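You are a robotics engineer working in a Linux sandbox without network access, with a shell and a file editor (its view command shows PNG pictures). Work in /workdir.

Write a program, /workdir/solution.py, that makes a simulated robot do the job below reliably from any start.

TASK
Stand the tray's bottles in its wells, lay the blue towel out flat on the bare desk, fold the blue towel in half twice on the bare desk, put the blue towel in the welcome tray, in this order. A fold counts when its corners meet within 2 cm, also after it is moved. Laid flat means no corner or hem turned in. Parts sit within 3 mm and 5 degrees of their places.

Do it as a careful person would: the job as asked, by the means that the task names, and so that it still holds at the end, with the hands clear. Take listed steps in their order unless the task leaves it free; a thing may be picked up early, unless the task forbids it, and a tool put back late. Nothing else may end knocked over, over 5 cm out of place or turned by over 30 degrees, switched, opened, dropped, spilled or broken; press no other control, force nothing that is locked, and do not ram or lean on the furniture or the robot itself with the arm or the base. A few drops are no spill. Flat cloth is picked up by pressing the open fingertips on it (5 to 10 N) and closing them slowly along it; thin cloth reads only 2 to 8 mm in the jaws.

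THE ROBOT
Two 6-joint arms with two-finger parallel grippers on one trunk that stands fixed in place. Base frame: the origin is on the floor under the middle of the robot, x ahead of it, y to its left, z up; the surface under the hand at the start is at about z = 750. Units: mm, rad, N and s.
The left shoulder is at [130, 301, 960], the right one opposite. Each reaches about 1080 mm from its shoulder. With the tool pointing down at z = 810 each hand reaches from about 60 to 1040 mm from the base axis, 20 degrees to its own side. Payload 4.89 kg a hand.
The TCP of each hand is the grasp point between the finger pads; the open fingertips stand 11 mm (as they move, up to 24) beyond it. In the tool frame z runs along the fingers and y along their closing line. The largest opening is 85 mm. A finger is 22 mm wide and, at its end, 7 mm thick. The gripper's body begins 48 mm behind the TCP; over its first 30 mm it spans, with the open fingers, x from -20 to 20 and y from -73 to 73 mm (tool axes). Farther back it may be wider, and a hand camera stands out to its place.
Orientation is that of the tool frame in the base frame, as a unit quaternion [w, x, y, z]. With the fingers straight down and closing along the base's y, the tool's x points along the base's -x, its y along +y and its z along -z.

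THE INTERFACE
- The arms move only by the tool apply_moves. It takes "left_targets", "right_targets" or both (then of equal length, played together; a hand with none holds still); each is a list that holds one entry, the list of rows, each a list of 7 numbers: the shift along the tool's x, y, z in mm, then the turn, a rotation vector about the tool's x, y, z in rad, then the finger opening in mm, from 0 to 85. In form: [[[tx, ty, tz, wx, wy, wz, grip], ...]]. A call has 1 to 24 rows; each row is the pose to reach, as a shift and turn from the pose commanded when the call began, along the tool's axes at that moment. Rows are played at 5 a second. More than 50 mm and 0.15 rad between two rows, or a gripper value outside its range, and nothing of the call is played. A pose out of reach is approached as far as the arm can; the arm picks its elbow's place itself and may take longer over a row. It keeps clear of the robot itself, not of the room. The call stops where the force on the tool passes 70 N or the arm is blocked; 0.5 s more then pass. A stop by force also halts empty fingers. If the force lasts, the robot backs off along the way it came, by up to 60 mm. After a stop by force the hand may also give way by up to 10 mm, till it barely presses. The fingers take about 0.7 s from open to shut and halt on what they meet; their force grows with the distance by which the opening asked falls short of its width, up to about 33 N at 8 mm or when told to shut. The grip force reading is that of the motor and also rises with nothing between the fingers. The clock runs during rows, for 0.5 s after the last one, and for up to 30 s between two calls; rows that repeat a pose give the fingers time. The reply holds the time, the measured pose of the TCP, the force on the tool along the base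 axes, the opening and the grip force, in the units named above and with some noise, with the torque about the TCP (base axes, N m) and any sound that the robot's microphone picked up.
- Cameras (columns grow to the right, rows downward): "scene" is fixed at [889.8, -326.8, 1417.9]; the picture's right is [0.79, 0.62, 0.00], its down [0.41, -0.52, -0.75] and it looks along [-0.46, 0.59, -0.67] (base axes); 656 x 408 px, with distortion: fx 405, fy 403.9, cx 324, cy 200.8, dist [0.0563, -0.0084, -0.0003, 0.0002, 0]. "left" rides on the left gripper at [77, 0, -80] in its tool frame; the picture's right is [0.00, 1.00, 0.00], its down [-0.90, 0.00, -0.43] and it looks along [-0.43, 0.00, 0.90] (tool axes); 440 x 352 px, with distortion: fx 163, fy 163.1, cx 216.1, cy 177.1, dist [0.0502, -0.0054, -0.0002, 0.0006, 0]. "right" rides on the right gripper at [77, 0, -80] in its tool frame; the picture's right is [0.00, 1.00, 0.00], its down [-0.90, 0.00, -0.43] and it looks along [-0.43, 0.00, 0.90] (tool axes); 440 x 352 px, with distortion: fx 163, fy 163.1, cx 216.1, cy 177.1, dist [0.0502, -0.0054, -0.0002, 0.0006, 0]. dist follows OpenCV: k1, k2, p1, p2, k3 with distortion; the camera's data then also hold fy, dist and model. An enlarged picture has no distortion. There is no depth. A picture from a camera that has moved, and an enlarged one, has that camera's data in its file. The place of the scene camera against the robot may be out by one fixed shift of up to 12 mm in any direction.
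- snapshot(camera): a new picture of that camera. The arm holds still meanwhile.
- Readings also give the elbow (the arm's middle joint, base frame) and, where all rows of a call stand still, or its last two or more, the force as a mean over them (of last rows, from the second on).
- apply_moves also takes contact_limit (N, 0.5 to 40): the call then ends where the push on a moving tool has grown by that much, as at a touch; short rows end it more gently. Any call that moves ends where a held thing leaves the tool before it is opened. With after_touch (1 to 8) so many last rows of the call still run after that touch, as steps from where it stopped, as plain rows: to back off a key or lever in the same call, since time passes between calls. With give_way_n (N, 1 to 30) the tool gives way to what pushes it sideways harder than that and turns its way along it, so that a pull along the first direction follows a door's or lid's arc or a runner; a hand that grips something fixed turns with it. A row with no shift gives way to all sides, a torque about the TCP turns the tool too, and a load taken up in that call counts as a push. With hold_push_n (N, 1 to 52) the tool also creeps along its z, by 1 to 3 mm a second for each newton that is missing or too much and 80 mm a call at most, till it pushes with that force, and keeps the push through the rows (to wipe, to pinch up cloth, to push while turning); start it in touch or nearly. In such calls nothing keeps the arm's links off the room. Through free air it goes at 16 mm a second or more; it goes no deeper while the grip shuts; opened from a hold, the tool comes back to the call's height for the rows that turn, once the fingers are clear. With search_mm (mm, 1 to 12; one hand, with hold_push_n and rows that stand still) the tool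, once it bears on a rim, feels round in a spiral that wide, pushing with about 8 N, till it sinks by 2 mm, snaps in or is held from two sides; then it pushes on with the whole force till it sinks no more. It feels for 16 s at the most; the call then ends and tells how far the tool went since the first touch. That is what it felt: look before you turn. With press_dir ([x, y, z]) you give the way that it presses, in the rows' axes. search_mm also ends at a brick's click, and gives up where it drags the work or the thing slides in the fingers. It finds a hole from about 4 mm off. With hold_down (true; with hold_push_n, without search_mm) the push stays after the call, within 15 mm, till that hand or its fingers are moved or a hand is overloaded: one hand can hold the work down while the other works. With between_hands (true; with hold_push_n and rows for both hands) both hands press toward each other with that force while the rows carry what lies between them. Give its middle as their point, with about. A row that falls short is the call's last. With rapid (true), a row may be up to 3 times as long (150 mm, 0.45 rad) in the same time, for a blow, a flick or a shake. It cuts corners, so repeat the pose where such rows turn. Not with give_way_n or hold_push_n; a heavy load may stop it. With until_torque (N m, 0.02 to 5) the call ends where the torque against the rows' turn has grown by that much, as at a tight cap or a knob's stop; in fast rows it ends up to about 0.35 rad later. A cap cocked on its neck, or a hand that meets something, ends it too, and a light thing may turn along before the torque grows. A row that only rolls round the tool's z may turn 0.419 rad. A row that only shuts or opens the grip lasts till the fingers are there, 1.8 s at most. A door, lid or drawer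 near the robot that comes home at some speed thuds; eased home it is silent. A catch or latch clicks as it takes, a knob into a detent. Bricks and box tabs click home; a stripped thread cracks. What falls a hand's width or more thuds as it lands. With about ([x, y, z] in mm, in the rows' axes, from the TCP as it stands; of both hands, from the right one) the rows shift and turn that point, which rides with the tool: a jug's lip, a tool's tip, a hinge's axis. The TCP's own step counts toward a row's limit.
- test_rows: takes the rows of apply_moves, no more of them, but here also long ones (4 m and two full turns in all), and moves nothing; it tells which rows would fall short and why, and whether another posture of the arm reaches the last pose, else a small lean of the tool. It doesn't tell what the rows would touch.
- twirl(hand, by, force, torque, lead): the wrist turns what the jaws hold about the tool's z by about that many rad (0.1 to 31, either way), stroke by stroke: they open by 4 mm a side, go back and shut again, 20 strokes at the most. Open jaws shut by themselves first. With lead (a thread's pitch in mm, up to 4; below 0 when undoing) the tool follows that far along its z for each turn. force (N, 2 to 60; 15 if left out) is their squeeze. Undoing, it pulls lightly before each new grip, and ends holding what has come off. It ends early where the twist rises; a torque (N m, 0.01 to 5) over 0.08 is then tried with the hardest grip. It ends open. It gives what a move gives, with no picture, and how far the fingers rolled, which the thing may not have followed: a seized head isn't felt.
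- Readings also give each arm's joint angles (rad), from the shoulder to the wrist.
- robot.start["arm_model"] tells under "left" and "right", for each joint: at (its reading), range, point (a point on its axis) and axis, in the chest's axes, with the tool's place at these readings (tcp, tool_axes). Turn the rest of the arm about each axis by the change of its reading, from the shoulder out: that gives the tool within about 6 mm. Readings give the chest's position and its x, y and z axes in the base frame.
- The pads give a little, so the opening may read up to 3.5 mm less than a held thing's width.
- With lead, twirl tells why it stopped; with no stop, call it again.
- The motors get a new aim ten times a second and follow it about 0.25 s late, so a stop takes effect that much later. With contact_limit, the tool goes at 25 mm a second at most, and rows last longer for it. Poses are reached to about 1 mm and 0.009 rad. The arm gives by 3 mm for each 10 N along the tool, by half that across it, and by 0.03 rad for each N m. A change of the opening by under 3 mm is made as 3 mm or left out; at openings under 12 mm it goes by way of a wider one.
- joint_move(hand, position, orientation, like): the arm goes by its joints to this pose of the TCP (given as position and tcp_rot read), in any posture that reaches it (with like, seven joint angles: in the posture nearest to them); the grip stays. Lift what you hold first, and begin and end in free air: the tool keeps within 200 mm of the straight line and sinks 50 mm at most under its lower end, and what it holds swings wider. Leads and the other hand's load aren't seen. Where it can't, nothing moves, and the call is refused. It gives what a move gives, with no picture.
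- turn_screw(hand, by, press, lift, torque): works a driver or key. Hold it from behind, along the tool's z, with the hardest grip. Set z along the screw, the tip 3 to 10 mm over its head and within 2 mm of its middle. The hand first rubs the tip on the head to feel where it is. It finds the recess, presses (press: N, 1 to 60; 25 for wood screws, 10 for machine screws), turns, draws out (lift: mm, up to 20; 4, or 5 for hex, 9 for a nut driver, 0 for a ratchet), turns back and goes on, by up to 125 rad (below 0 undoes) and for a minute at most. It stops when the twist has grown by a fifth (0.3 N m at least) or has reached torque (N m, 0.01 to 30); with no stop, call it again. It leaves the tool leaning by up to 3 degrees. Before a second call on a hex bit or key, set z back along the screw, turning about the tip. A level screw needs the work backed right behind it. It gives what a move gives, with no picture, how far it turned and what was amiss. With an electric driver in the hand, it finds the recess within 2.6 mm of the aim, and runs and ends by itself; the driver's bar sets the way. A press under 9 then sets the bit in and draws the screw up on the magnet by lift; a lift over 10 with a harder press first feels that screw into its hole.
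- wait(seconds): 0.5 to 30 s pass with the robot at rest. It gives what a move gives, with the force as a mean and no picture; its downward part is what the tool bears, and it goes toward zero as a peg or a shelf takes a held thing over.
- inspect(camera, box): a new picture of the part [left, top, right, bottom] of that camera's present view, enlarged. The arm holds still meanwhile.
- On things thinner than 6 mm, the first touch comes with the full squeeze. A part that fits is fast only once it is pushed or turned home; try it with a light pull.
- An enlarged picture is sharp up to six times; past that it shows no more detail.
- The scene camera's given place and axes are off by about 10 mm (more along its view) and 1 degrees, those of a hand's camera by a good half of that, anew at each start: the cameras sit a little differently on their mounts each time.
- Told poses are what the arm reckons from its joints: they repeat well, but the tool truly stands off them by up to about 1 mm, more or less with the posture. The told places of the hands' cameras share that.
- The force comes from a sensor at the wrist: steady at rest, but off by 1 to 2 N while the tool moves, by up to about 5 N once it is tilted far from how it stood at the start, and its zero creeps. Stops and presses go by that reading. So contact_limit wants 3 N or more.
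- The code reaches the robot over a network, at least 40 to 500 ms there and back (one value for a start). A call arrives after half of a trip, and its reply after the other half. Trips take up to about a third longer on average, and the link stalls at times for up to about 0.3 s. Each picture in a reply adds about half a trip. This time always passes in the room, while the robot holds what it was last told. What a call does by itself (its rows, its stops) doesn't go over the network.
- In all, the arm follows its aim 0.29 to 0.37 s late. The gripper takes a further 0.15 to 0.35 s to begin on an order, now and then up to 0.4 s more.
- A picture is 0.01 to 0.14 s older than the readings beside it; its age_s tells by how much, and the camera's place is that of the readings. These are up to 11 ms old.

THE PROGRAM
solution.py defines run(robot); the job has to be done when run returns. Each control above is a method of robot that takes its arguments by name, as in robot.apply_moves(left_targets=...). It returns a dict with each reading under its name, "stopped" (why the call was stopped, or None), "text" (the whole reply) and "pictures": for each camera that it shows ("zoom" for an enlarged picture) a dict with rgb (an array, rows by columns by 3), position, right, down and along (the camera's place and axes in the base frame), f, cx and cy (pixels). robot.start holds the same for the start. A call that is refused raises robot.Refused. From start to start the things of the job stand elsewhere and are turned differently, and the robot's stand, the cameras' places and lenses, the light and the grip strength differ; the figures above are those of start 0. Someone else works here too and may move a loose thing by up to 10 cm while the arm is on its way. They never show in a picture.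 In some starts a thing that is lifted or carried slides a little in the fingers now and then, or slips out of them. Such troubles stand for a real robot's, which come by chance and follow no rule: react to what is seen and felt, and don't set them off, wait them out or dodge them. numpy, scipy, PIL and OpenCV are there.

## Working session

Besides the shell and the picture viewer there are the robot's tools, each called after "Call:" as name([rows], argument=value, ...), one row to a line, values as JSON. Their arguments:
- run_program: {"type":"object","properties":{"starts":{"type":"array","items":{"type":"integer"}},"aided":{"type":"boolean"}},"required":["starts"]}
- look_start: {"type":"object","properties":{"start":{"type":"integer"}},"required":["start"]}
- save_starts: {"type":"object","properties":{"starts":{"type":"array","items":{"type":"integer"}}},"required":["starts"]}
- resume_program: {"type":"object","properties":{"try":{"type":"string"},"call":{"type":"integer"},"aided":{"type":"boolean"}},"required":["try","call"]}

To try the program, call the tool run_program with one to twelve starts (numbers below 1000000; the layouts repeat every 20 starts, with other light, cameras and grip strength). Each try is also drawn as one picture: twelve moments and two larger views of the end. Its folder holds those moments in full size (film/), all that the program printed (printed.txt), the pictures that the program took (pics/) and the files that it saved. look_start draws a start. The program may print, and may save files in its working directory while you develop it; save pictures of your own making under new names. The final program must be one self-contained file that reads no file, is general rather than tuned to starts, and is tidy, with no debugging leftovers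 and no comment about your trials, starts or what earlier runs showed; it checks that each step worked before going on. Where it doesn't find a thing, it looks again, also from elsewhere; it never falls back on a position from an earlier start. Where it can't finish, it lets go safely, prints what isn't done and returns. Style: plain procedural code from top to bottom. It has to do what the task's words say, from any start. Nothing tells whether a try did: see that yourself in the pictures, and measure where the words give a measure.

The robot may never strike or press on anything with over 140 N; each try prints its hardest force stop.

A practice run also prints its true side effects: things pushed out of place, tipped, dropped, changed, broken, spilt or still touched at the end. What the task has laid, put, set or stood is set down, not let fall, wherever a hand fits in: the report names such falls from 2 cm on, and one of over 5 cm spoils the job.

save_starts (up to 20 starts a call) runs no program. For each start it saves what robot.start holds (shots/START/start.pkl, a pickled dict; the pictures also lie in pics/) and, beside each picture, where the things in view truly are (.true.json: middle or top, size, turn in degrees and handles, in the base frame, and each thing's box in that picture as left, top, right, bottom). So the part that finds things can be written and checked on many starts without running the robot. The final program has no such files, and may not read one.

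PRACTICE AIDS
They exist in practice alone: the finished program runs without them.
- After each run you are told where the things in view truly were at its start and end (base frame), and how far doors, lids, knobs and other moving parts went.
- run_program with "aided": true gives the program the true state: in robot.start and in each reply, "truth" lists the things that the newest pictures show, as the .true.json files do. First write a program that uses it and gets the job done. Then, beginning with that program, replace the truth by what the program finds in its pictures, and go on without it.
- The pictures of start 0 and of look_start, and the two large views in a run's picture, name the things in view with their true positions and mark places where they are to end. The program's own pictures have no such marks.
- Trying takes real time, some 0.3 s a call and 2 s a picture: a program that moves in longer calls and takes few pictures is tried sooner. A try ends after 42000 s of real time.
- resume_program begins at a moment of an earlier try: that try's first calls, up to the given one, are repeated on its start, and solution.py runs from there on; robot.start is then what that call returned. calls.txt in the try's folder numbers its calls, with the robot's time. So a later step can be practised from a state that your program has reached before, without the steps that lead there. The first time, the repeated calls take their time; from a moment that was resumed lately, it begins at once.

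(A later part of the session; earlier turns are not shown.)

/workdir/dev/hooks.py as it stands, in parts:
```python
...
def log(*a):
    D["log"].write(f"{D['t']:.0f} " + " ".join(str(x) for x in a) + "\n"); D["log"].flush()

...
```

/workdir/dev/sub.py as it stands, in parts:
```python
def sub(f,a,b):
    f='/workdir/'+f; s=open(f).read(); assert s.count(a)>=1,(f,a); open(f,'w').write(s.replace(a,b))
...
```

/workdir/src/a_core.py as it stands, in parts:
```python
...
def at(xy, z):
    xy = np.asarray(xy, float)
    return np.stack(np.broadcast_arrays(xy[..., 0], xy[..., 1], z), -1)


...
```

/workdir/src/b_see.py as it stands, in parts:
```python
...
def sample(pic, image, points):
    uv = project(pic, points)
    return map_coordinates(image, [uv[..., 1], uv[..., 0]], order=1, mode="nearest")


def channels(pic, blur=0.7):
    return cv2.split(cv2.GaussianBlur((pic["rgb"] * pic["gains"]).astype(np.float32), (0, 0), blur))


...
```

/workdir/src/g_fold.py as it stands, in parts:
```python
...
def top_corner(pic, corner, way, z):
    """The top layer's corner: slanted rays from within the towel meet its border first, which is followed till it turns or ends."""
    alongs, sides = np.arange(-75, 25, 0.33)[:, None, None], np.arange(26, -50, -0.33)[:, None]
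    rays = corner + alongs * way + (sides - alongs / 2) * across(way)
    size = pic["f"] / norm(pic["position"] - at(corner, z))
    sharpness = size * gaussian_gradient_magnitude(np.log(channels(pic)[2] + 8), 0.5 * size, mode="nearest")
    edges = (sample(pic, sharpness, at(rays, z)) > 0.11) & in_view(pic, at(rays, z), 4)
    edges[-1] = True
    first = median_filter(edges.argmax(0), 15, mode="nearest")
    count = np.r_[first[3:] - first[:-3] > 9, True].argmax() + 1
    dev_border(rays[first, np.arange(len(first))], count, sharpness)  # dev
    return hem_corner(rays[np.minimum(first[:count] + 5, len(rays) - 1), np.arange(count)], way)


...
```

```bash
cd /workdir && cat src/e_cloth.py && cat src/h_run.py && cat dev/b.sh dev/final.sh dev/sub.py
```

```text
# ---------------------------------------------------------------- seeing the towel

def on_desk(depth, side):
    """The point so far behind the desk's front edge and so far to the left of the tray."""
    return np.array([world["front"] + depth, world["tray_end"] + side])


def area(outline):
    return cv2.contourArea(outline.astype(np.float32), True)


def towel_outline(pic, z, darkest=25):
    """The outline of the largest blue patch, anticlockwise on the level z with a point every 2 mm, or None."""
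    r, _, b = channels(pic)
    near = cv2.dilate(towel_mask(pic, darkest), np.ones((5, 5)))
    blueness = cv2.resize(np.where(near, (b - r) / (b + r + 10), -0.2), None, fx=3, fy=3)
    hem = 2 * int(3.5 * pic["f"] / (pic["position"][2] - z)) + 1
    blue = cv2.morphologyEx((blueness > 0.03).astype(np.uint8), cv2.MORPH_CLOSE, np.ones((hem, hem)))
    contours = cv2.findContours(blue, cv2.RETR_EXTERNAL, cv2.CHAIN_APPROX_NONE)[0]
    largest = max(contours, key=cv2.contourArea, default=None)
    if largest is None or len(largest) < 200:
        return None
    points = gaussian_filter1d(on_level(pic, (largest[:, 0] - 1) / 3, z), 2, axis=0, mode="wrap")
    points = points if area(points) > 0 else points[::-1]
    way = np.r_[0, np.cumsum(norm(np.diff(points, axis=0)))]
    return np.stack([np.interp(np.arange(0, way[-1], 2.0), way, c) for c in points.T], -1)


def survey(middle=None, z=DESK + 4):
    """The outline of the whole towel, seen from above."""
    middle = on_desk(190, 220) if middle is None else middle
    for attempt in range(8):
        h = "left" if middle[1] > world["tray"]["low"][1] else "right"
        make_way(h)
        travel({h: [rise(h, 880), (at(middle + [40, 0], min(1070 + 30 * attempt, 1150)), down(0, 0.15), 85)]}, rest=1)
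        pic = picture(h, [85, 20, 355, 236])
        outline = towel_outline(pic, z)
        log("survey", None if outline is None else round(area(outline) / 1000), towel_truth())  # dev
        if outline is not None and in_view(pic, at(outline, z), 3).all():
            world.update(outline=outline, level=z, eye=pic["position"])
            return outline
        middle = on_desk(190, (-100, 400, -450)[attempt % 3]) if outline is None else outline.mean(0)
        middle = np.clip(middle, on_desk(40, -550), on_desk(300, 400))
    raise Trouble("the towel was not found")


def still_there(h):
    """Whether this hand's camera shows no wood inside the outline that was last seen, at any height that the towel may have."""
    pic = picture(h, [60, 100, 380, 351])
    outline, eye, level = world["outline"], world["eye"], world["level"]
    inside = outline + 0.6 * across(np.roll(outline, -5, 0) - np.roll(outline, 5, 0))
    depths = np.array([cv2.pointPolygonTest(outline.astype(np.float32), tuple(point), True) for point in inside])
    inside = at(inside[(depths > 9) & (norm(outline - hand[h]["p"][:2]) < 170)], level)
    r, _, b = channels(pic)
    heights = np.arange(0, 80, 10) if level == DESK + 4 and not lies_flat(outline) else np.zeros(1)
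    points = inside + (eye - inside) * heights[:, None, None] / (eye[2] - level)
    wood = (sample(pic, r - 1.4 * b, points) > 6) & in_view(pic, points)
    log("still", wood.all(0).sum())  # dev
    return wood.all(0).sum() < 20


def straight_fit(points):
    """A point on the line through these points, its direction, and how far they stray from it."""
    middle = points.mean(0)
    way = np.linalg.svd(points - middle, full_matrices=False)[2][0]
    return middle, way * np.sign(way @ (points[-1] - points[0])), np.abs((points - middle) @ across(way)).max()


def tip_at(outline, i):
    """The outline's tip at this index; a square, crisp one is likely to be one of the towel's own corners."""
    a, way_in, stray_in = straight_fit(outline[np.arange(i - 22, i - 2) % len(outline)])
    b, way_out, stray_out = straight_fit(outline[np.arange(i + 3, i + 23) % len(outline)])
    tip = {"index": i, "point": outline[i], "square": False}
    if abs(way_in @ way_out) < 0.17 and max(stray_in, stray_out) < 1.5:
        meet = a + way_in * ((b - a) @ across(way_out)) / (way_in @ across(way_out))
        if norm(outline - meet).min() < 4:
            tip.update(point=meet, square=True)
    return tip


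def tips(outline):
    before, after = outline - np.roll(outline, 8, 0), np.roll(outline, -8, 0) - outline
    bend = wrap(heading(after.T) - heading(before.T))
    return [tip_at(outline, i) for i in np.flatnonzero((bend > 0.7) & (bend == maximum_filter1d(bend, 17, mode="wrap")))]


def inward_at(outline, point):
    """The direction from this point of the outline into the cloth."""
    around = point + np.array(list(product(range(-40, 41, 4), repeat=2)))
    contour = outline.astype(np.float32)
    return unit(np.mean([p for p in around if norm(p - point) < 42 and cv2.pointPolygonTest(contour, tuple(p), False) > 0], 0) - point)


def as_rectangle(outline):
    """The outline's four outermost tips, anticlockwise with a long side first, and the lengths of the sides."""
    box = cv2.boxPoints(cv2.minAreaRect(outline.astype(np.float32)))
    along = unit(max(box[1] - box[0], box[2] - box[1], key=norm))
    diagonals = [a * along + b * across(along) for a, b in ((-1, -1), (1, -1), (1, 1), (-1, 1))]
    corners = np.array([tip_at(outline, np.argmax(outline @ diagonal))["point"] for diagonal in diagonals])
    return corners, norm(np.roll(corners, -1, 0) - corners)


def far_corners(outline):
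    """The right and the left end of the outline's far long side."""
    corners = as_rectangle(outline)[0]
    return corners[:2] if corners[1, 1] > corners[0, 1] else corners[2:]


def on_bare_desk(outline):
    tray = np.abs((outline - world["tray"]["middle"]) @ tray_axes()) - TRAY_HALF
    depths = outline[:, 0] - world["front"]
    return tray.max(1).min() > 2 and depths.min() > 12 and depths.max() < DESK_DEPTH - 12


def lies_flat(outline):
    """Whether the towel shows its full size and has no corner missing."""
    corners, sides = as_rectangle(outline)
    beyond = max(-cv2.pointPolygonTest(corners.astype(np.float32), tuple(point), True) for point in outline)
    log("flat?", sides.round(), round(beyond), round(area(outline) / TOWEL_LONG / TOWEL_SHORT, 3))  # dev
    return np.abs(sides - [TOWEL_LONG, TOWEL_SHORT] * 2).max() < 15 and beyond < 20 and area(outline) > 0.96 * TOWEL_AREA


# ---------------------------------------------------------------- handling the towel

HOLD_YAW = {"left": np.pi / 2, "right": -np.pi / 2}  # the jaws close along x and the cameras face each other
LEAST_SPAN = 185.0                                   # which keeps the cameras apart


def room_for_fingers(point, R, width):
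    """Whether both fingertips come down on the desk or on the floor of the tray's compartment."""
    ends = point + np.array(list(product((-11, 11), (-width / 2 - 7, width / 2 + 7)))) @ R[:2, :2].T
    off_tray = (np.abs((ends - world["tray"]["middle"]) @ tray_axes()) > TRAY_HALF + 3).any(1)
    in_compartment = (np.abs((ends - compartment()) @ tray_axes()) < COMPARTMENT_HALF - 3).all()
    return in_compartment or off_tray.all() and np.all(np.abs(ends[:, 0] - world["front"] - DESK_DEPTH / 2) < DESK_DEPTH / 2 + 4)


def pinch_poses(h, point, yaw, freedom):
    """The (cost, position, orientation) of each way to put both fingertips on this point, about this yaw, best first."""
    poses = []
    for twist in np.arange(-int(freedom / 0.26), int(freedom / 0.26) + 1) * 0.26:
        if abs(yaw + twist) > {"left": 2.9, "right": 2.0}[h] or not room_for_fingers(point, down(yaw + twist), PINCH_WIDTH):
            continue
        for lean in np.arange(-12, 13) * 0.07:
            R = down(yaw + twist, lean, yaw + twist)
            p = at(point, DESK + 11 * abs(np.sin(lean))) - tip_length(PINCH_WIDTH) * R[:, 2]
            if fits(h, p, R) and reaches(h, p + 75 * UP, R):
                poses.append((abs(twist) + abs(lean), p, R))
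    return sorted(poses, key=lambda pose: pose[0])


def hands_apart(left, right):
    gaps = norm(hand_balls(*left)[:, None] - hand_balls(*right)) - HAND_BALLS[:, 3] - HAND_BALLS[:, 3:]
    return gaps.min() > 25


def pair_poses(a, b, freedom):
    """Poses for both hands that pinch these two points across the line between them, or None."""
    right, left = (a, b) if (b - a) @ toward(1.15) > 0 else (b, a)
    yaw = heading(left - right)
    if abs(yaw - 1.6) > 0.75 or norm(a - b) < LEAST_SPAN:
        return None
    rights, lefts = pinch_poses("right", right, yaw - np.pi, freedom), pinch_poses("left", left, yaw, freedom)
    for r, l in sorted(product(rights[:30], lefts[:30]), key=lambda pair: pair[0][0] + pair[1][0]):
        if hands_apart(l[1:], r[1:]):
            return {"left": l[1:], "right": r[1:]}
    return None


def hover(poses, width):
    """Brings the hands over their poses, and makes sure that the towel has not been moved meanwhile."""
    z = CLEAR if "right" in poses else 900
    travel({h: [rise(h, z), (above(h, p, R, z), R, width), (p + 75 * UP, R, width)] for h, (p, R) in poses.items()}, rest=1)
    if not still_there(next(iter(poses))):
        raise Moved("the towel is no longer where it was")


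def pinch(poses):
    """Presses the open fingertips on the cloth and shuts them along it; if they catch nothing, again, wider and farther in."""
    hover(poses, PINCH_WIDTH)
    travel({h: [(p + 25 * UP, None, None)] for h, (p, R) in poses.items()})
    for h, (p, R) in poses.items():
        for width in (PINCH_WIDTH, PINCH_WIDTH + 14):
            touch_down(h, p[2] - 10)
            rows = [(hand[h]["p"], R, grip) for grip in (width, width, *np.linspace(width - 4, 0, 8), 0)]
            play({h: rows}, hold_push_n=7, press_dir=(-R[2]).tolist())
            move(h, hand[h]["p"] + 6 * UP)
            log("pinch", hands())  # dev
            if hand[h]["opening"] > 1.2:
                break
            move(h, grip=PINCH_WIDTH + 14, rest=3)
            move(h, p + at(7 * unit(world["outline"].mean(0) - p[:2]), 25))
        else:
            raise Trouble("the jaws did not catch the towel")


def fingertips(h):
    return hand[h]["p"] + tip_length(0) * hand[h]["R"][:, 2]


def hold_pose(h, tip, yaw=None):
    """How a hand holds the towel with its fingertips at this point: leaning as far as its reach asks, and off the left shoulder."""
    outward = unit(tip[:2] - ARM_BASE[h])
    off_shoulder = turned([0, max(345 - norm([tip[0], world["tray_end"] + 42] - ARM_BASE["left"]), 0) / 160, 0])
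    for lean in np.arange(0.15 * (h == "right"), 1.3, 0.05):
        R = off_shoulder @ down(HOLD_YAW[h] if yaw is None else yaw, lean, heading(outward))
        p = tip - tip_length(0) * R[:, 2]
        if reaches(h, p + at(6 * outward, 0), R):
            break
    return p, R, None


def deepest(limit, side, z):
    """How far behind the desk's front edge, up to this limit, the right hand can hold the towel."""
    depths = np.arange(limit, limit - 60, -5)
    return next((depth for depth in depths if fits("right", *hold_pose("right", at(on_desk(depth, side), z))[:2])), depths[-1])


def check_held(hands):
    if any(hand[h]["opening"] < 1.2 for h in hands):
        raise Trouble("the towel slipped out of the jaws")


def carry(paths, yaw=None, speed=120, rest=0):
    """Takes the held towel through these points."""
    travel({h: [hold_pose(h, p, yaw) for p in path] for h, path in paths.items()}, speed=speed, rest=rest)
    check_held(paths)


def lift(hands, z):
    travel({h: [rise(h, z)] for h in hands}, speed=130)
    check_held(hands)


def lay_down(ends, hang, drag=60):
    """Brushes the hanging towel's foot over the desk, toward the robot, and lowers the rest till the fingertips are at these ends."""
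    paths = {h: np.linspace(at(end + [hang + drag, 0], DESK + hang + 12), at(end, DESK + 18), 5) for h, end in ends.items()}
    carry({h: [path[0] + 15 * UP, path[0]] for h, path in paths.items()}, rest=3)
    carry({h: path[1:] for h, path in paths.items()})


def let_go(hands, width, way):
    travel({h: [(None, None, width)] for h in hands}, rest=3)
    travel({h: [(hand[h]["p"] + at(15 * way, 45), None, None)] for h in hands}, speed=80)


def put_towel_down():
    """Lowers the towel onto the desk if a hand has lifted it, and frees both hands."""
    holding = [h for h in HANDS if hand[h]["grip"] == 0 and 1.2 < hand[h]["opening"] < 20 and hand[h]["p"][2] > 800]
    if holding:
        off_tray = 200 if holding == ["left"] else 50
        ends = {h: np.clip(fingertips(h)[:2], on_desk(220, off_tray), on_desk(220, 450)) for h in holding}
        route({h: [hold_pose(h, at(end, z)) for z in (1050, 780)] for h, end in ends.items()}, speed=120)
    route({h: [(None, None, 50)] for h in HANDS}, rest=3)
    route({h: [rise(h, 930)] for h in HANDS}, speed=120)


# ---------------------------------------------------------------- the job

def look_around():
    park("left")
    find_tray(calibrate())
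    park("right")
    find_desk()


def run(robot):
    world["robot"] = robot
    read(robot.start)
    for h in HANDS:
        hand[h]["grip"] = 85
    tasks = ["stand the bottles in the wells", "lay the towel out flat", "fold the towel twice", "put the towel in the tray"]
    steps = [(0, look_around), (0, stand_bottles), (1, lay_out_flat), (2, first_fold), (2, second_fold), (2, even_out_on_desk),
             (3, stand_bottles), (3, put_in_tray), (3, stand_bottles), (3, even_out_in_tray)]
    done, troubles = 0, 0
    done = dev_begin(robot)  # dev
    while done < len(steps) and troubles < 8:
        try:
            log("===", steps[done][1].__name__, D["n"] - 1)  # dev
            steps[done][1]()
            done += 1
        except Trouble as trouble:
            print("Setback:", trouble)
            log("SETBACK", trouble, hands())  # dev
            put_towel_down()
            troubles += 1
            troubles += D.get("impatience", 0) * (not isinstance(trouble, Moved))  # dev
            done = done if isinstance(trouble, Moved) else min(done, 2)
    route({h: [rise(h, 1000)] for h in HANDS})
    print("Done." if done == len(steps) else "Not done: " + ", ".join(tasks[steps[done][0]:]))
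#!/bin/bash
# dev/b.sh "params" [extra files]
cd /workdir; echo -e "\nP = dict($1)" > /tmp/p.py; shift
dev/mk.sh src/*.py dev/hooks.py dev/folds.py /tmp/p.py "$@"
#!/bin/bash
cd /workdir; cat src/*.py | grep -v '# dev$' > ${1:-solution.py}; python3 -m py_compile ${1:-solution.py} && echo built
def sub(f,a,b):
    f='/workdir/'+f; s=open(f).read(); assert s.count(a)>=1,(f,a); open(f,'w').write(s.replace(a,b))
def swap(f,start,end,new):
    f='/workdir/'+f; s=open(f).read(); a=s.index(start); b=s.index(end,a+1) if end else len(s); open(f,'w').write(s[:a]+new+s[b:])
def redef(f,new):
    import re
    name=re.match(r'def (\w+)\(',new).group(1)
    f='/workdir/src/'+f; s=open(f).read(); a=s.index('def '+name+'(')
    m=re.search(r'\n\n\n',s[a:]); b=a+m.start()+1 if m else len(s)
    open(f,'w').write(s[:a]+new+s[b:])
```

```bash
cd /workdir && cat > /tmp/e.py <<'E'
import sys; sys.path.insert(0,'dev')
from sub import *
sub('src/g_fold.py','''    sharpness = size * gaussian_gradient_magnitude(np.log(channels(pic)[2] + 8), 0.5 * size, mode="nearest")
    edges = (sample(pic, sharpness, at(rays, z)) > 0.11)''','''    r, _, b = np.log(np.array(channels(pic)) + 8)
    sharpness = size * sum(gaussian_gradient_magnitude(shade, 0.5 * size, mode="nearest") for shade in (b, 3 * (b - r)))
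    edges = (sample(pic, sharpness, at(rays, z)) > 0.16)''')
sub('src/e_cloth.py','sample(pic, r - 1.4 * b, points) > 6','sample(pic, r - 1.5 * b, points) > 10')
E
python3 /tmp/e.py; cat src/a_core.py src/b_see.py src/c_tray.py
```

```text
"""Stands the bottles in the tray's wells, lays the towel flat, folds it twice and puts it in the tray.

Lengths are in mm and angles in rad, in the base frame. All seeing is done with the hand cameras.
"""
from itertools import combinations, product

import cv2
import numpy as np
from scipy.ndimage import gaussian_filter1d, gaussian_gradient_magnitude, map_coordinates, maximum_filter1d, median_filter
from scipy.optimize import least_squares
from scipy.spatial.transform import Rotation

# The robot
HANDS = ("left", "right")
SIDE = {"left": 1, "right": -1}
ARM_BASE = {"left": np.array([60.0, 420.0]), "right": np.array([60.0, -420.0])}
PARKING = {"left": np.array([470.0, 620.0, 1080.0]), "right": np.array([400.0, -600.0, 1060.0])}
SHOULDER_Z, UPPER_ARM, FOREARM, ARM_RADIUS = 960.0, 425.0, 392.0, 56.0
CAMERA = np.array([77.0, 0.0, -80.0])
HAND_BALLS = np.array([[0, 0, -60, 26], [0, 42, -40, 22], [0, -42, -40, 22], [0, 0, -105, 42], [0, 0, -160, 44],
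                       [0, 0, -230, 62], [*CAMERA, 28]], float)  # x, y, z in the tool frame, and radius

# The things
DESK = 750.0
DESK_DEPTH = 450.0
BOX_DEPTH, BOX_FROM_WALL, BOX_TOP = 292.0, (715.0, 1055.0), 905.0  # the room that is kept free for the white box
CLEAR = 945.0  # a height at which a hand passes over everything on the desk
TRAY_FLOOR, TRAY_RIM = 756.0, 778.0
WELL_MOUTH = 776.5
TRAY_HALF = np.array([165.0, 105.0])
TRAY_COLOUR = np.array([1.32, 1.0, 0.69])
WELLS_FROM_MIDDLE, WELL_PITCH, WELL_RADIUS = 132.0, 63.5, 16.0
COMPARTMENT_FROM_MIDDLE, COMPARTMENT_HALF = 33.0, np.array([124.0, 97.0])
BOTTLE_HEIGHT, BOTTLE_WIDTH, CAP_LEVEL = 84.0, 30.0, 831.0
BOTTLE_GRIP = 43.0  # the height of the TCP over the foot of a held bottle
TOWEL_LONG, TOWEL_SHORT = 399.0, 295.0
TOWEL_AREA = TOWEL_LONG * TOWEL_SHORT
PINCH_WIDTH = 36.0
FOLD_LEAN = 0.87  # how far the hand leans to get a finger under a fold
CREEP = 2.0  # how far off its middle the towel is pinched, as the upper half of a fold comes out longer
PATIENCE = 4000.0  # s; after that the towel is not spread anew

UP = np.array([0.0, 0.0, 1.0])

hand = {h: {"fix": np.zeros(6), "gains": np.ones(3)} for h in HANDS}  # the latest readings, and the camera's corrections
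world = {}                                                            # the robot, and what has been seen of the room


class Trouble(Exception):
    """A step did not work."""


class Moved(Trouble):
    """A thing is no longer where it was seen."""


# ---------------------------------------------------------------- geometry

def unit(v):
    return np.asarray(v, float) / np.linalg.norm(v)


def norm(v):
    return np.linalg.norm(v, axis=-1)


def heading(v):
    return np.arctan2(v[1], v[0])


def toward(angle):
    return np.array([np.cos(angle), np.sin(angle)])


def across(v):
    """v turned a quarter turn to the left."""
    return np.stack([-v[..., 1], v[..., 0]], -1)


def wrap(angle, period=2 * np.pi):
    return (angle + period / 2) % period - period / 2


def at(xy, z):
    xy = np.asarray(xy, float)
    return np.stack(np.broadcast_arrays(xy[..., 0], xy[..., 1], z), -1)


def turned(rotation_vector):
    return Rotation.from_rotvec(rotation_vector).as_matrix()


def down(yaw=0.0, lean=0.0, lean_to=np.pi):
    """The tool pointing down, its jaws closing along y turned by yaw, its tip leaning toward the heading lean_to."""
    return turned(at(-lean * across(toward(lean_to)), 0)) @ turned(yaw * UP) @ np.diag([-1.0, 1.0, -1.0])


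def turn_between(first, last):
    """The rotation vector, in the tool's axes, between two orientations, by the way round that the wrist's stop leaves open."""
    turn = Rotation.from_matrix(first.T @ last).as_rotvec()
    yaws = [heading(-R[:2, 0] - across(R[:2, 1])) for R in (first, last)]
    return turn - 2 * np.pi * unit(turn) if abs(yaws[1] - yaws[0]) > 3 and turn[2] * (yaws[1] - yaws[0]) > 0 else turn


def tip_length(opening):
    """How far the fingertips stand beyond the TCP."""
    return np.interp(opening, [0, 20, 45, 65, 85], [24, 24, 22, 18, 11])


def arm_points(h, p, R):
    """Points along the forearm and the wrist at this pose; None unless the arm gets there with its joints off their stops."""
    base = at(ARM_BASE[h], SHOULDER_Z)
    wrist = p - 242 * R[:, 2] - base
    if norm(wrist[:2]) < 180:
        return None
    plane = toward(heading(wrist) + SIDE[h] * np.arcsin(133 / norm(wrist[:2])))
    link = unit(np.cross(R[:, 2], at(across(plane), 0)))
    joint = wrist - 100 * link
    end = at(plane * (joint[:2] @ plane), joint[2])
    if not 150 < norm(end) < 806 or abs(np.arctan2(link @ R[:, 1], -link @ R[:, 0])) > 2.85:
        return None
    pitch = np.arctan2(end[2], end[:2] @ plane) + np.arccos((UPPER_ARM ** 2 + end @ end - FOREARM ** 2) / (2 * UPPER_ARM * norm(end)))
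    elbow = UPPER_ARM * at(np.cos(pitch) * plane, np.sin(pitch))
    return base + np.r_[np.linspace(elbow, end, 12), [(end + joint) / 2, joint]]


def reaches(h, p, R):
    return arm_points(h, p, R) is not None


def tray_axes():
    return np.c_[world["tray"]["axis"], across(world["tray"]["axis"])]


def compartment():
    return world["tray"]["middle"] + COMPARTMENT_FROM_MIDDLE * world["tray"]["axis"]


def hand_balls(p, R):
    return p + HAND_BALLS[:, :3] @ R.T


def fits(h, p, R, bottles=()):
    """Whether the arm gets to this pose, and keeps off the desk, the wall, the white box, the tray and the bottles."""
    arm = arm_points(h, p, R)
    if arm is None:
        return False
    c, radius = np.r_[hand_balls(p, R), arm], np.r_[HAND_BALLS[:, 3], np.full(len(arm), ARM_RADIUS)] + 4
    tray = world["tray"]
    local = (c[:, :2] - tray["middle"]) @ tray_axes()
    from_wall = world["wall"] - c[:, 1]
    beside_box = np.maximum(BOX_FROM_WALL[0] - from_wall, from_wall - BOX_FROM_WALL[1])
    gaps = [c[:, 2] - DESK, from_wall,
            norm(np.maximum(np.c_[np.abs(local) - TRAY_HALF, c[:, 2] - TRAY_RIM], 0)),
            norm(np.maximum(np.c_[world["front"] + BOX_DEPTH - c[:, 0], beside_box, c[:, 2] - BOX_TOP], 0))]
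    for bottle in (*tray["wells"], *bottles):
        gaps.append(norm(np.maximum(np.c_[norm(c[:, :2] - bottle) - 14, c[:, 2] - TRAY_FLOOR - BOTTLE_HEIGHT], 0)))
    return bool(np.all(np.array(gaps) > radius))


# ---------------------------------------------------------------- moving

def read(reply):
    for h in HANDS:
        if h + "_position" in reply:
            w, x, y, z = reply[h + "_tcp_rot"]
            hand[h].update(p=np.array(reply[h + "_position"], float), R=Rotation.from_quat([x, y, z, w]).as_matrix(),
                           opening=reply[h + "_opening"])
    world["time"] = reply.get("t", world.get("time"))
    dev_read(reply)  # dev
    return reply


def arrived(goals):
    """Whether the hands are at these points; one that lags is given a moment more."""
    if any(norm(hand[h]["p"] - goal) > 4 for h, goal in goals.items()):
        log("lag", [round(norm(hand[h]["p"] - goal)) for h, goal in goals.items()])  # dev
        read(world["robot"].wait(seconds=0.6))
    return all(norm(hand[h]["p"] - goal) < 10 for h, goal in goals.items())


def play(paths, **options):
    """Plays (position, orientation, grip) rows for one hand or both; tells why they were stopped, or None."""
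    for first in range(0, len(next(iter(paths.values()))), 24):
        targets = {}
        for h, path in paths.items():
            p0, R0 = hand[h]["p"], hand[h]["R"]
            rows = [[*R0.T @ (p - p0), *Rotation.from_matrix(R0.T @ R).as_rotvec(), grip] for p, R, grip in path[first:first + 24]]
            targets[h + "_targets"] = [np.array(rows).tolist()]
            hand[h]["grip"] = rows[-1][6]
        try:
            stopped = read(world["robot"].apply_moves(**targets, **options))["stopped"]
        except world["robot"].Refused as refusal:
            raise Trouble(f"a move was refused: {refusal}")
        if stopped:
            return stopped
        if not options and not arrived({h: path[:first + 24][-1][0] for h, path in paths.items()}):
            log("SHORT", hands(), D["last"]["text"][:500].replace("\n", " | "))  # dev
            return "a hand fell short"
    return None


def route(legs, speed=240.0, rest=0, **options):
    """Moves through (position, orientation, grip) waypoints, where None keeps what was before; tells why it stopped."""
    paths = {h: [(hand[h]["p"], hand[h]["R"], hand[h]["grip"])] for h in legs}
    for waypoints in zip(*legs.values()):
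        steps = {}
        for h, (p, R, grip) in zip(legs, waypoints):
            p0, R0, grip0 = paths[h][-1]
            steps[h] = (np.zeros(3) if p is None else p - p0,
                        np.zeros(3) if R is None else turn_between(R0, R),
                        grip0 if grip is None else grip)
        count = int(np.ceil(max(max(5 * norm(shift) / speed, norm(turn) / 0.135, 1) for shift, turn, _ in steps.values())))
        for h, (shift, turn, grip) in steps.items():
            p0, R0, _ = paths[h][-1]
            paths[h] += [(p0 + shift * i / count, R0 @ turned(turn * i / count), grip) for i in range(1, count + 1)]
    return play({h: path[1:] + path[-1:] * rest for h, path in paths.items()}, **options)


def travel(legs, **options):
    """A route that has to run to its end."""
    stopped = route(legs, **options)
    if stopped:
        raise Trouble(stopped)


def move(h, p=None, R=None, grip=None, **options):
    travel({h: [(p, R, grip)]}, **options)


def touch_down(h, lowest, force=4):
    """Lowers the hand till it touches; False if it gets to the height lowest without a touch."""
    return route({h: [(at(hand[h]["p"], lowest), None, None)]}, speed=25, contact_limit=force) is not None


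def above(h, p, R, z):
    """The point over this pose at the height z or higher, drawn in as far as the arm's reach asks."""
    p = at(p, max(z, p[2]))
    for _ in range(12):
        if not reaches(h, p, R) and norm(p[:2] - ARM_BASE[h]) > 600:
            p = p - at(10 * unit(p[:2] - ARM_BASE[h]), 0)
    return p


def rise(h, z):
    """The waypoint straight over the hand."""
    return above(h, hand[h]["p"], hand[h]["R"], z), None, None


def park(h):
    if norm(hand[h]["p"] - PARKING[h]) > 20:
        travel({h: [rise(h, CLEAR), (PARKING[h], down(), 85)]})


def make_way(h):
    """Takes the other hand, which is empty, out of this one's way."""
    park("left" if h == "right" else "right")


# ---------------------------------------------------------------- seeing

def corrected(pic, fix):
    """The picture with its camera turned by fix[:3] / 200 and shifted by fix[3:], in the camera's own axes."""
    axes = np.c_[pic["right"], pic["down"], pic["along"]]
    right, downward, along = (axes @ turned(fix[:3] / 200)).T
    return dict(pic, position=pic["position"] + axes @ fix[3:], right=right, down=downward, along=along)


def picture(h, box):
    pic = read(world["robot"].inspect(camera=h, box=[float(b) for b in box]))["pictures"]["zoom"]
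    pic = corrected(dict(pic, gains=hand[h]["gains"]), hand[h]["fix"])
    dev_keep(h, pic)  # dev
    return pic


def view_pose(target, distance, yaw, lean):
    R = down(yaw, lean, yaw + np.pi)
    return target - R @ (CAMERA + distance * unit([-0.26, 0, 0.966])), R


def look_at(h, target, distance, half_width, yaw=0.0, lean=0.26):
    """Takes a picture of the target from about that distance, clear of the fingers."""
    p, R = view_pose(target, distance, yaw, lean)
    for _ in range(30):
        if not reaches(h, p, R):
            p = p + at(10 * unit(ARM_BASE[h] + [450, 0] - p[:2]), 0)
    travel({h: [rise(h, min(p[2], 900)), (p, R, 85)]}, rest=1)
    return picture(h, [216 - half_width, 150 - 0.8 * half_width, 216 + half_width, 150 + 0.8 * half_width])


def project(pic, points):
    d = np.asarray(points, float) - pic["position"]
    depth = d @ pic["along"]
    return np.stack([pic["cx"] + pic["f"] * (d @ pic["right"]) / depth, pic["cy"] + pic["f"] * (d @ pic["down"]) / depth], -1)


def on_level(pic, pixels, z):
    """Where the rays of these pixels meet the level z, as x and y."""
    uv = (np.asarray(pixels, float) - [pic["cx"], pic["cy"]]) / pic["f"]
    ray = pic["along"] + uv[..., :1] * pic["right"] + uv[..., 1:] * pic["down"]
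    return pic["position"][:2] + ray[..., :2] * (z - pic["position"][2]) / np.minimum(ray[..., 2:], -0.05)


def in_view(pic, points, margin=0):
    uv = project(pic, points)
    return np.all((uv >= margin) & (uv <= np.array(pic["rgb"].shape[1::-1]) - 1 - margin), axis=-1)


def sample(pic, image, points):
    uv = project(pic, points)
    return map_coordinates(image, [uv[..., 1], uv[..., 0]], order=1, mode="nearest")


def channels(pic, blur=0.7):
    return cv2.split(cv2.GaussianBlur((pic["rgb"] * pic["gains"]).astype(np.float32), (0, 0), blur))


def level_grid(pic, z, step):
    """A grid of points on the level z over all that the picture shows; its rows run along x."""
    h, w = pic["rgb"].shape[:2]
    seen = np.clip(on_level(pic, [[0, 0], [w, 0], [0, h], [w, h]], z), pic["position"][:2] - 560, pic["position"][:2] + 560)
    xs, ys = (np.arange(low, high, step) for low, high in zip(seen.min(0), seen.max(0)))
    return at(np.stack(np.meshgrid(xs, ys, indexing="ij"), -1), z)


def towel_mask(pic, darkest=25):
    r, g, b = channels(pic, 0.8)
    return ((b - r > 0.08 * (b + r + 10)) & (b > g) & (b > darkest)).astype(np.uint8)


def well_middle(pic, image, middle):
    """Refines the middle of a well from the steps in brightness along rays."""
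    rays = toward(np.linspace(0, 2 * np.pi, 48, endpoint=False)).T
    radii = WELL_RADIUS + np.arange(-3.5, 4, 0.2)
    for _ in range(3):
        values = sample(pic, image, at(middle + rays[:, None] * radii[:, None], WELL_MOUTH))
        edge = radii[gaussian_filter1d(values, 3, axis=1, order=1, mode="nearest").argmax(1)]
        fit = least_squares(lambda v: edge - v[2] - rays @ v[:2], [0, 0, WELL_RADIUS], loss="soft_l1", f_scale=0.4)
        middle = middle + fit.x[:2]
    return middle


def empty_wells(pic):
    """The middles of all that looks like an empty well, the clearest first."""
    step = 1.5
    image = np.log(channels(pic, 0.4)[0] + 8)
    grid = level_grid(pic, WELL_MOUTH, step)
    top = cv2.GaussianBlur(sample(pic, image, grid), (0, 0), 0.8)
    steps = []
    for ray in toward(np.linspace(0, 2 * np.pi, 16, endpoint=False)).T:
        inside, outside = (np.roll(top, -np.round(ray * (WELL_RADIUS + d) / step).astype(int), (0, 1)) for d in (-3, 4.5))
        steps.append(outside - inside)
    score = np.sort(steps, axis=0)[1:6].mean(0) * cv2.erode(in_view(pic, grid).astype(np.uint8), np.ones((21, 21)))
    peaks = (score > 0.12) & (score == cv2.dilate(score, np.ones((21, 21))))
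    return [well_middle(pic, image, p[:2]) for p in grid[peaks][np.argsort(-score[peaks])[:8]]]


def row_of_three(points):
    """The three of the points that stand as the wells do, from near to far, or None."""
    for trio in combinations(points, 3):
        a, b, c = max(([trio[i], trio[i - 1], trio[i - 2]] for i in range(3)), key=lambda t: norm(t[0] - t[2]))
        if abs(norm(c - a) - 2 * WELL_PITCH) < 18 and norm(a + c - 2 * b) < 9:
            return np.array([a, b, c] if a[0] < c[0] else [c, b, a])
    return None


def bottle_masks(pic):
    """The pixels of the bottles' green glass, and those that are as black as their caps."""
    r, g, b = channels(pic)
    green = (g > 1.25 * r + 2) & (g > 1.03 * b)
    bright = np.median(r)
    black = ~green & (r - b < 0.1 * (r + b) + 2) & (b - r < 0.14 * (r + b) + 3) & (r < bright)
    return green, black


def caps(pic):
    """The pixels of the middles of the black patches that border on green glass and are much darker than it."""
    green, black = bottle_masks(pic)
    shade = channels(pic)[1]
    black = cv2.morphologyEx(black.astype(np.uint8), cv2.MORPH_OPEN, np.ones((3, 3)))
    count, labels, stats, middles = cv2.connectedComponentsWithStats(black)
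    found = []
    for i in range(1, count):
        pixels_per_mm = pic["f"] / norm(at(on_level(pic, middles[i], TRAY_RIM + 30), TRAY_RIM + 30) - pic["position"])
        size, reach = stats[i, cv2.CC_STAT_AREA] / pixels_per_mm ** 2, 2 * int(8 * pixels_per_mm) + 3
        if 70 < size < 1400:
            glass = shade[green & (cv2.dilate((labels == i).astype(np.uint8), np.ones((reach, reach))) > 0)]
            if len(glass) > 50 * pixels_per_mm ** 2 and np.median(shade[labels == i]) < min(size / 350, 0.63) * np.percentile(glass, 80):
                found.append(middles[i])
    return found


# ---------------------------------------------------------------- the tray and the desk

def overview(h, xy):
    travel({h: [rise(h, 900), (at(xy, 1120), down(0, 0.15), 85)]}, rest=1)
    return picture(h, [65, 5, 375, 253])


def standing_bottles(pic):
    return [on_level(pic, cap, CAP_LEVEL) for cap in caps(pic)]


def wells_in(pic):
    """The row of wells, whether they are empty or hold a bottle."""
    return row_of_three(empty_wells(pic) + standing_bottles(pic))


def search_wells():
    for xy in ((590, 30), (590, 240), (590, -170), (500, 130), (680, 130), (500, -80), (680, -80)):
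        pic = overview("right", xy)
        wells = wells_in(pic)
        if wells is not None:
            return wells
    raise Trouble("the tray's wells were not found")


def colour_gains(pics, wells):
    """The gains that take the colour cast out of these pictures, judged by the wood between the wells."""
    wood = at([(wells[1] + well) / 2 + offset for well in wells[::2] for offset in product((-8, 0, 8), repeat=2)], WELL_MOUTH)
    colour = np.median([[sample(pic, channel, wood) for channel in channels(pic)] for pic in pics], axis=(0, 2))
    return pics[0]["gains"] * TRAY_COLOUR * colour[1] / colour


def calibrate():
    """Finds how each hand camera sits on its mount, and its colour cast, from pictures of the wells taken from several sides."""
    for _ in range(3):
        wells, views = search_wells(), []
        for h in ("right", "left"):
            for yaw, lean, distance in ((0, 0.26, 350), (-1.3, 0.26, 250), (0, 0.45, 260), (0, 0, 240), (1.3, 0.26, 250)):
                try:
                    pic = look_at(h, at(wells[1], TRAY_RIM), distance, 90, yaw, lean)
                except Trouble:
                    continue
                row = row_of_three(empty_wells(pic))
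                if row is not None:
                    views.append((h, pic, project(pic, at(row, WELL_MOUTH))))
            park(h)

        def misfit(v):
            fixes = {"left": v[:6], "right": v[6:12]}
            gaps = [2 * (on_level(corrected(pic, fixes[h]), pixels, WELL_MOUTH + v[12]).ravel() - v[13:]) for h, pic, pixels in views]
            return np.r_[np.concatenate(gaps), v[:12] / 4, 2 * v[12], 3 * (norm(v[13:15] - v[17:]) - 2 * WELL_PITCH)]

        if all(sum(view[0] == h for view in views) >= 3 for h in HANDS):
            fit = least_squares(misfit, np.r_[np.zeros(13), wells.ravel()], loss="soft_l1")
            log("calibrate", len(views), str(fit.x[:13].round(1).tolist()), np.abs(fit.fun[:-14]).max().round(1))  # dev
            if np.abs(fit.fun[:-14]).max() < 6:
                wells = fit.x[13:].reshape(3, 2)
                for h, fix in zip(HANDS, (fit.x[:6], fit.x[6:12])):
                    hand[h].update(fix=fix, gains=colour_gains([pic for owner, pic, _ in views if owner == h], wells))
                return wells
    raise Trouble("the pictures of the wells do not agree")


def note_tray(wells, axis):
    """Notes where the tray stands; axis points roughly from its wells to its middle."""
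    square = across(unit(wells[2] - wells[0]))
    axis = square * np.sign(square @ axis)
    middle = wells.mean(0) + WELLS_FROM_MIDDLE * axis
    reach = np.abs(np.c_[axis, across(axis)]) @ TRAY_HALF
    world["tray"] = {"wells": wells, "axis": axis, "middle": middle, "low": middle - reach, "high": middle + reach}
    world["tray_end"] = max(middle[1] + reach[1], wells[:, 1].max() + 78)


def find_tray(wells):
    """Notes the tray; its compartment lies on the side of the wells where the bottles are."""
    pic = look_at("right", at(wells[1], TRAY_RIM), 380, 140)
    offsets = on_level(pic, np.argwhere(bottle_masks(pic)[0])[:, ::-1], TRAY_RIM) - wells[1]
    axis = across(unit(wells[2] - wells[0]))
    near = (np.abs(offsets @ across(axis)) < 120) & (np.abs(offsets @ axis) < 320)
    if not near.any():
        raise Trouble("no bottles were seen in the tray")
    note_tray(wells, axis * np.median(offsets[near] @ axis))


def desk_edge(pic, axis, span, stretch):
    """The coordinate, within span along this base axis, of the clearest straight edge that runs over the stretch."""
    ours, others = np.arange(*span, 1.0), np.arange(*stretch, 5.0)
    grid = np.stack(np.meshgrid(ours, others, indexing="ij"), -1)
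    grid = at(grid[..., ::-1] if axis else grid, DESK)
    red, green, blue = (np.log(sample(pic, c, grid) + 8) for c in channels(pic))
    steps = [gaussian_filter1d(layer, 3, axis=0, order=1, mode="nearest") for layer in (green - blue, (red + green) / 4)]
    strength = np.abs(np.median(np.sum(steps, axis=0) * in_view(pic, grid, 3), axis=1))
    return ours[strength.argmax()] if strength.max() > 0.012 else None


def find_desk():
    """Notes the desk's front edge and its end at the wall."""
    low, high = world["tray"]["low"], world["tray"]["high"]
    for y in (400, 300, 480):
        pic = overview("left", (low[0] + 190, high[1] + y))
        front = desk_edge(pic, 0, (low[0] - 130, low[0] + 20), (high[1] + 30, high[1] + 480))
        wall = desk_edge(pic, 1, (high[1] + 440, high[1] + 800), (low[0] + 20, low[0] + 300))
        if front and wall:
            world.update(front=front, wall=wall)
            return
    raise Trouble("the desk's edges were not found")
```

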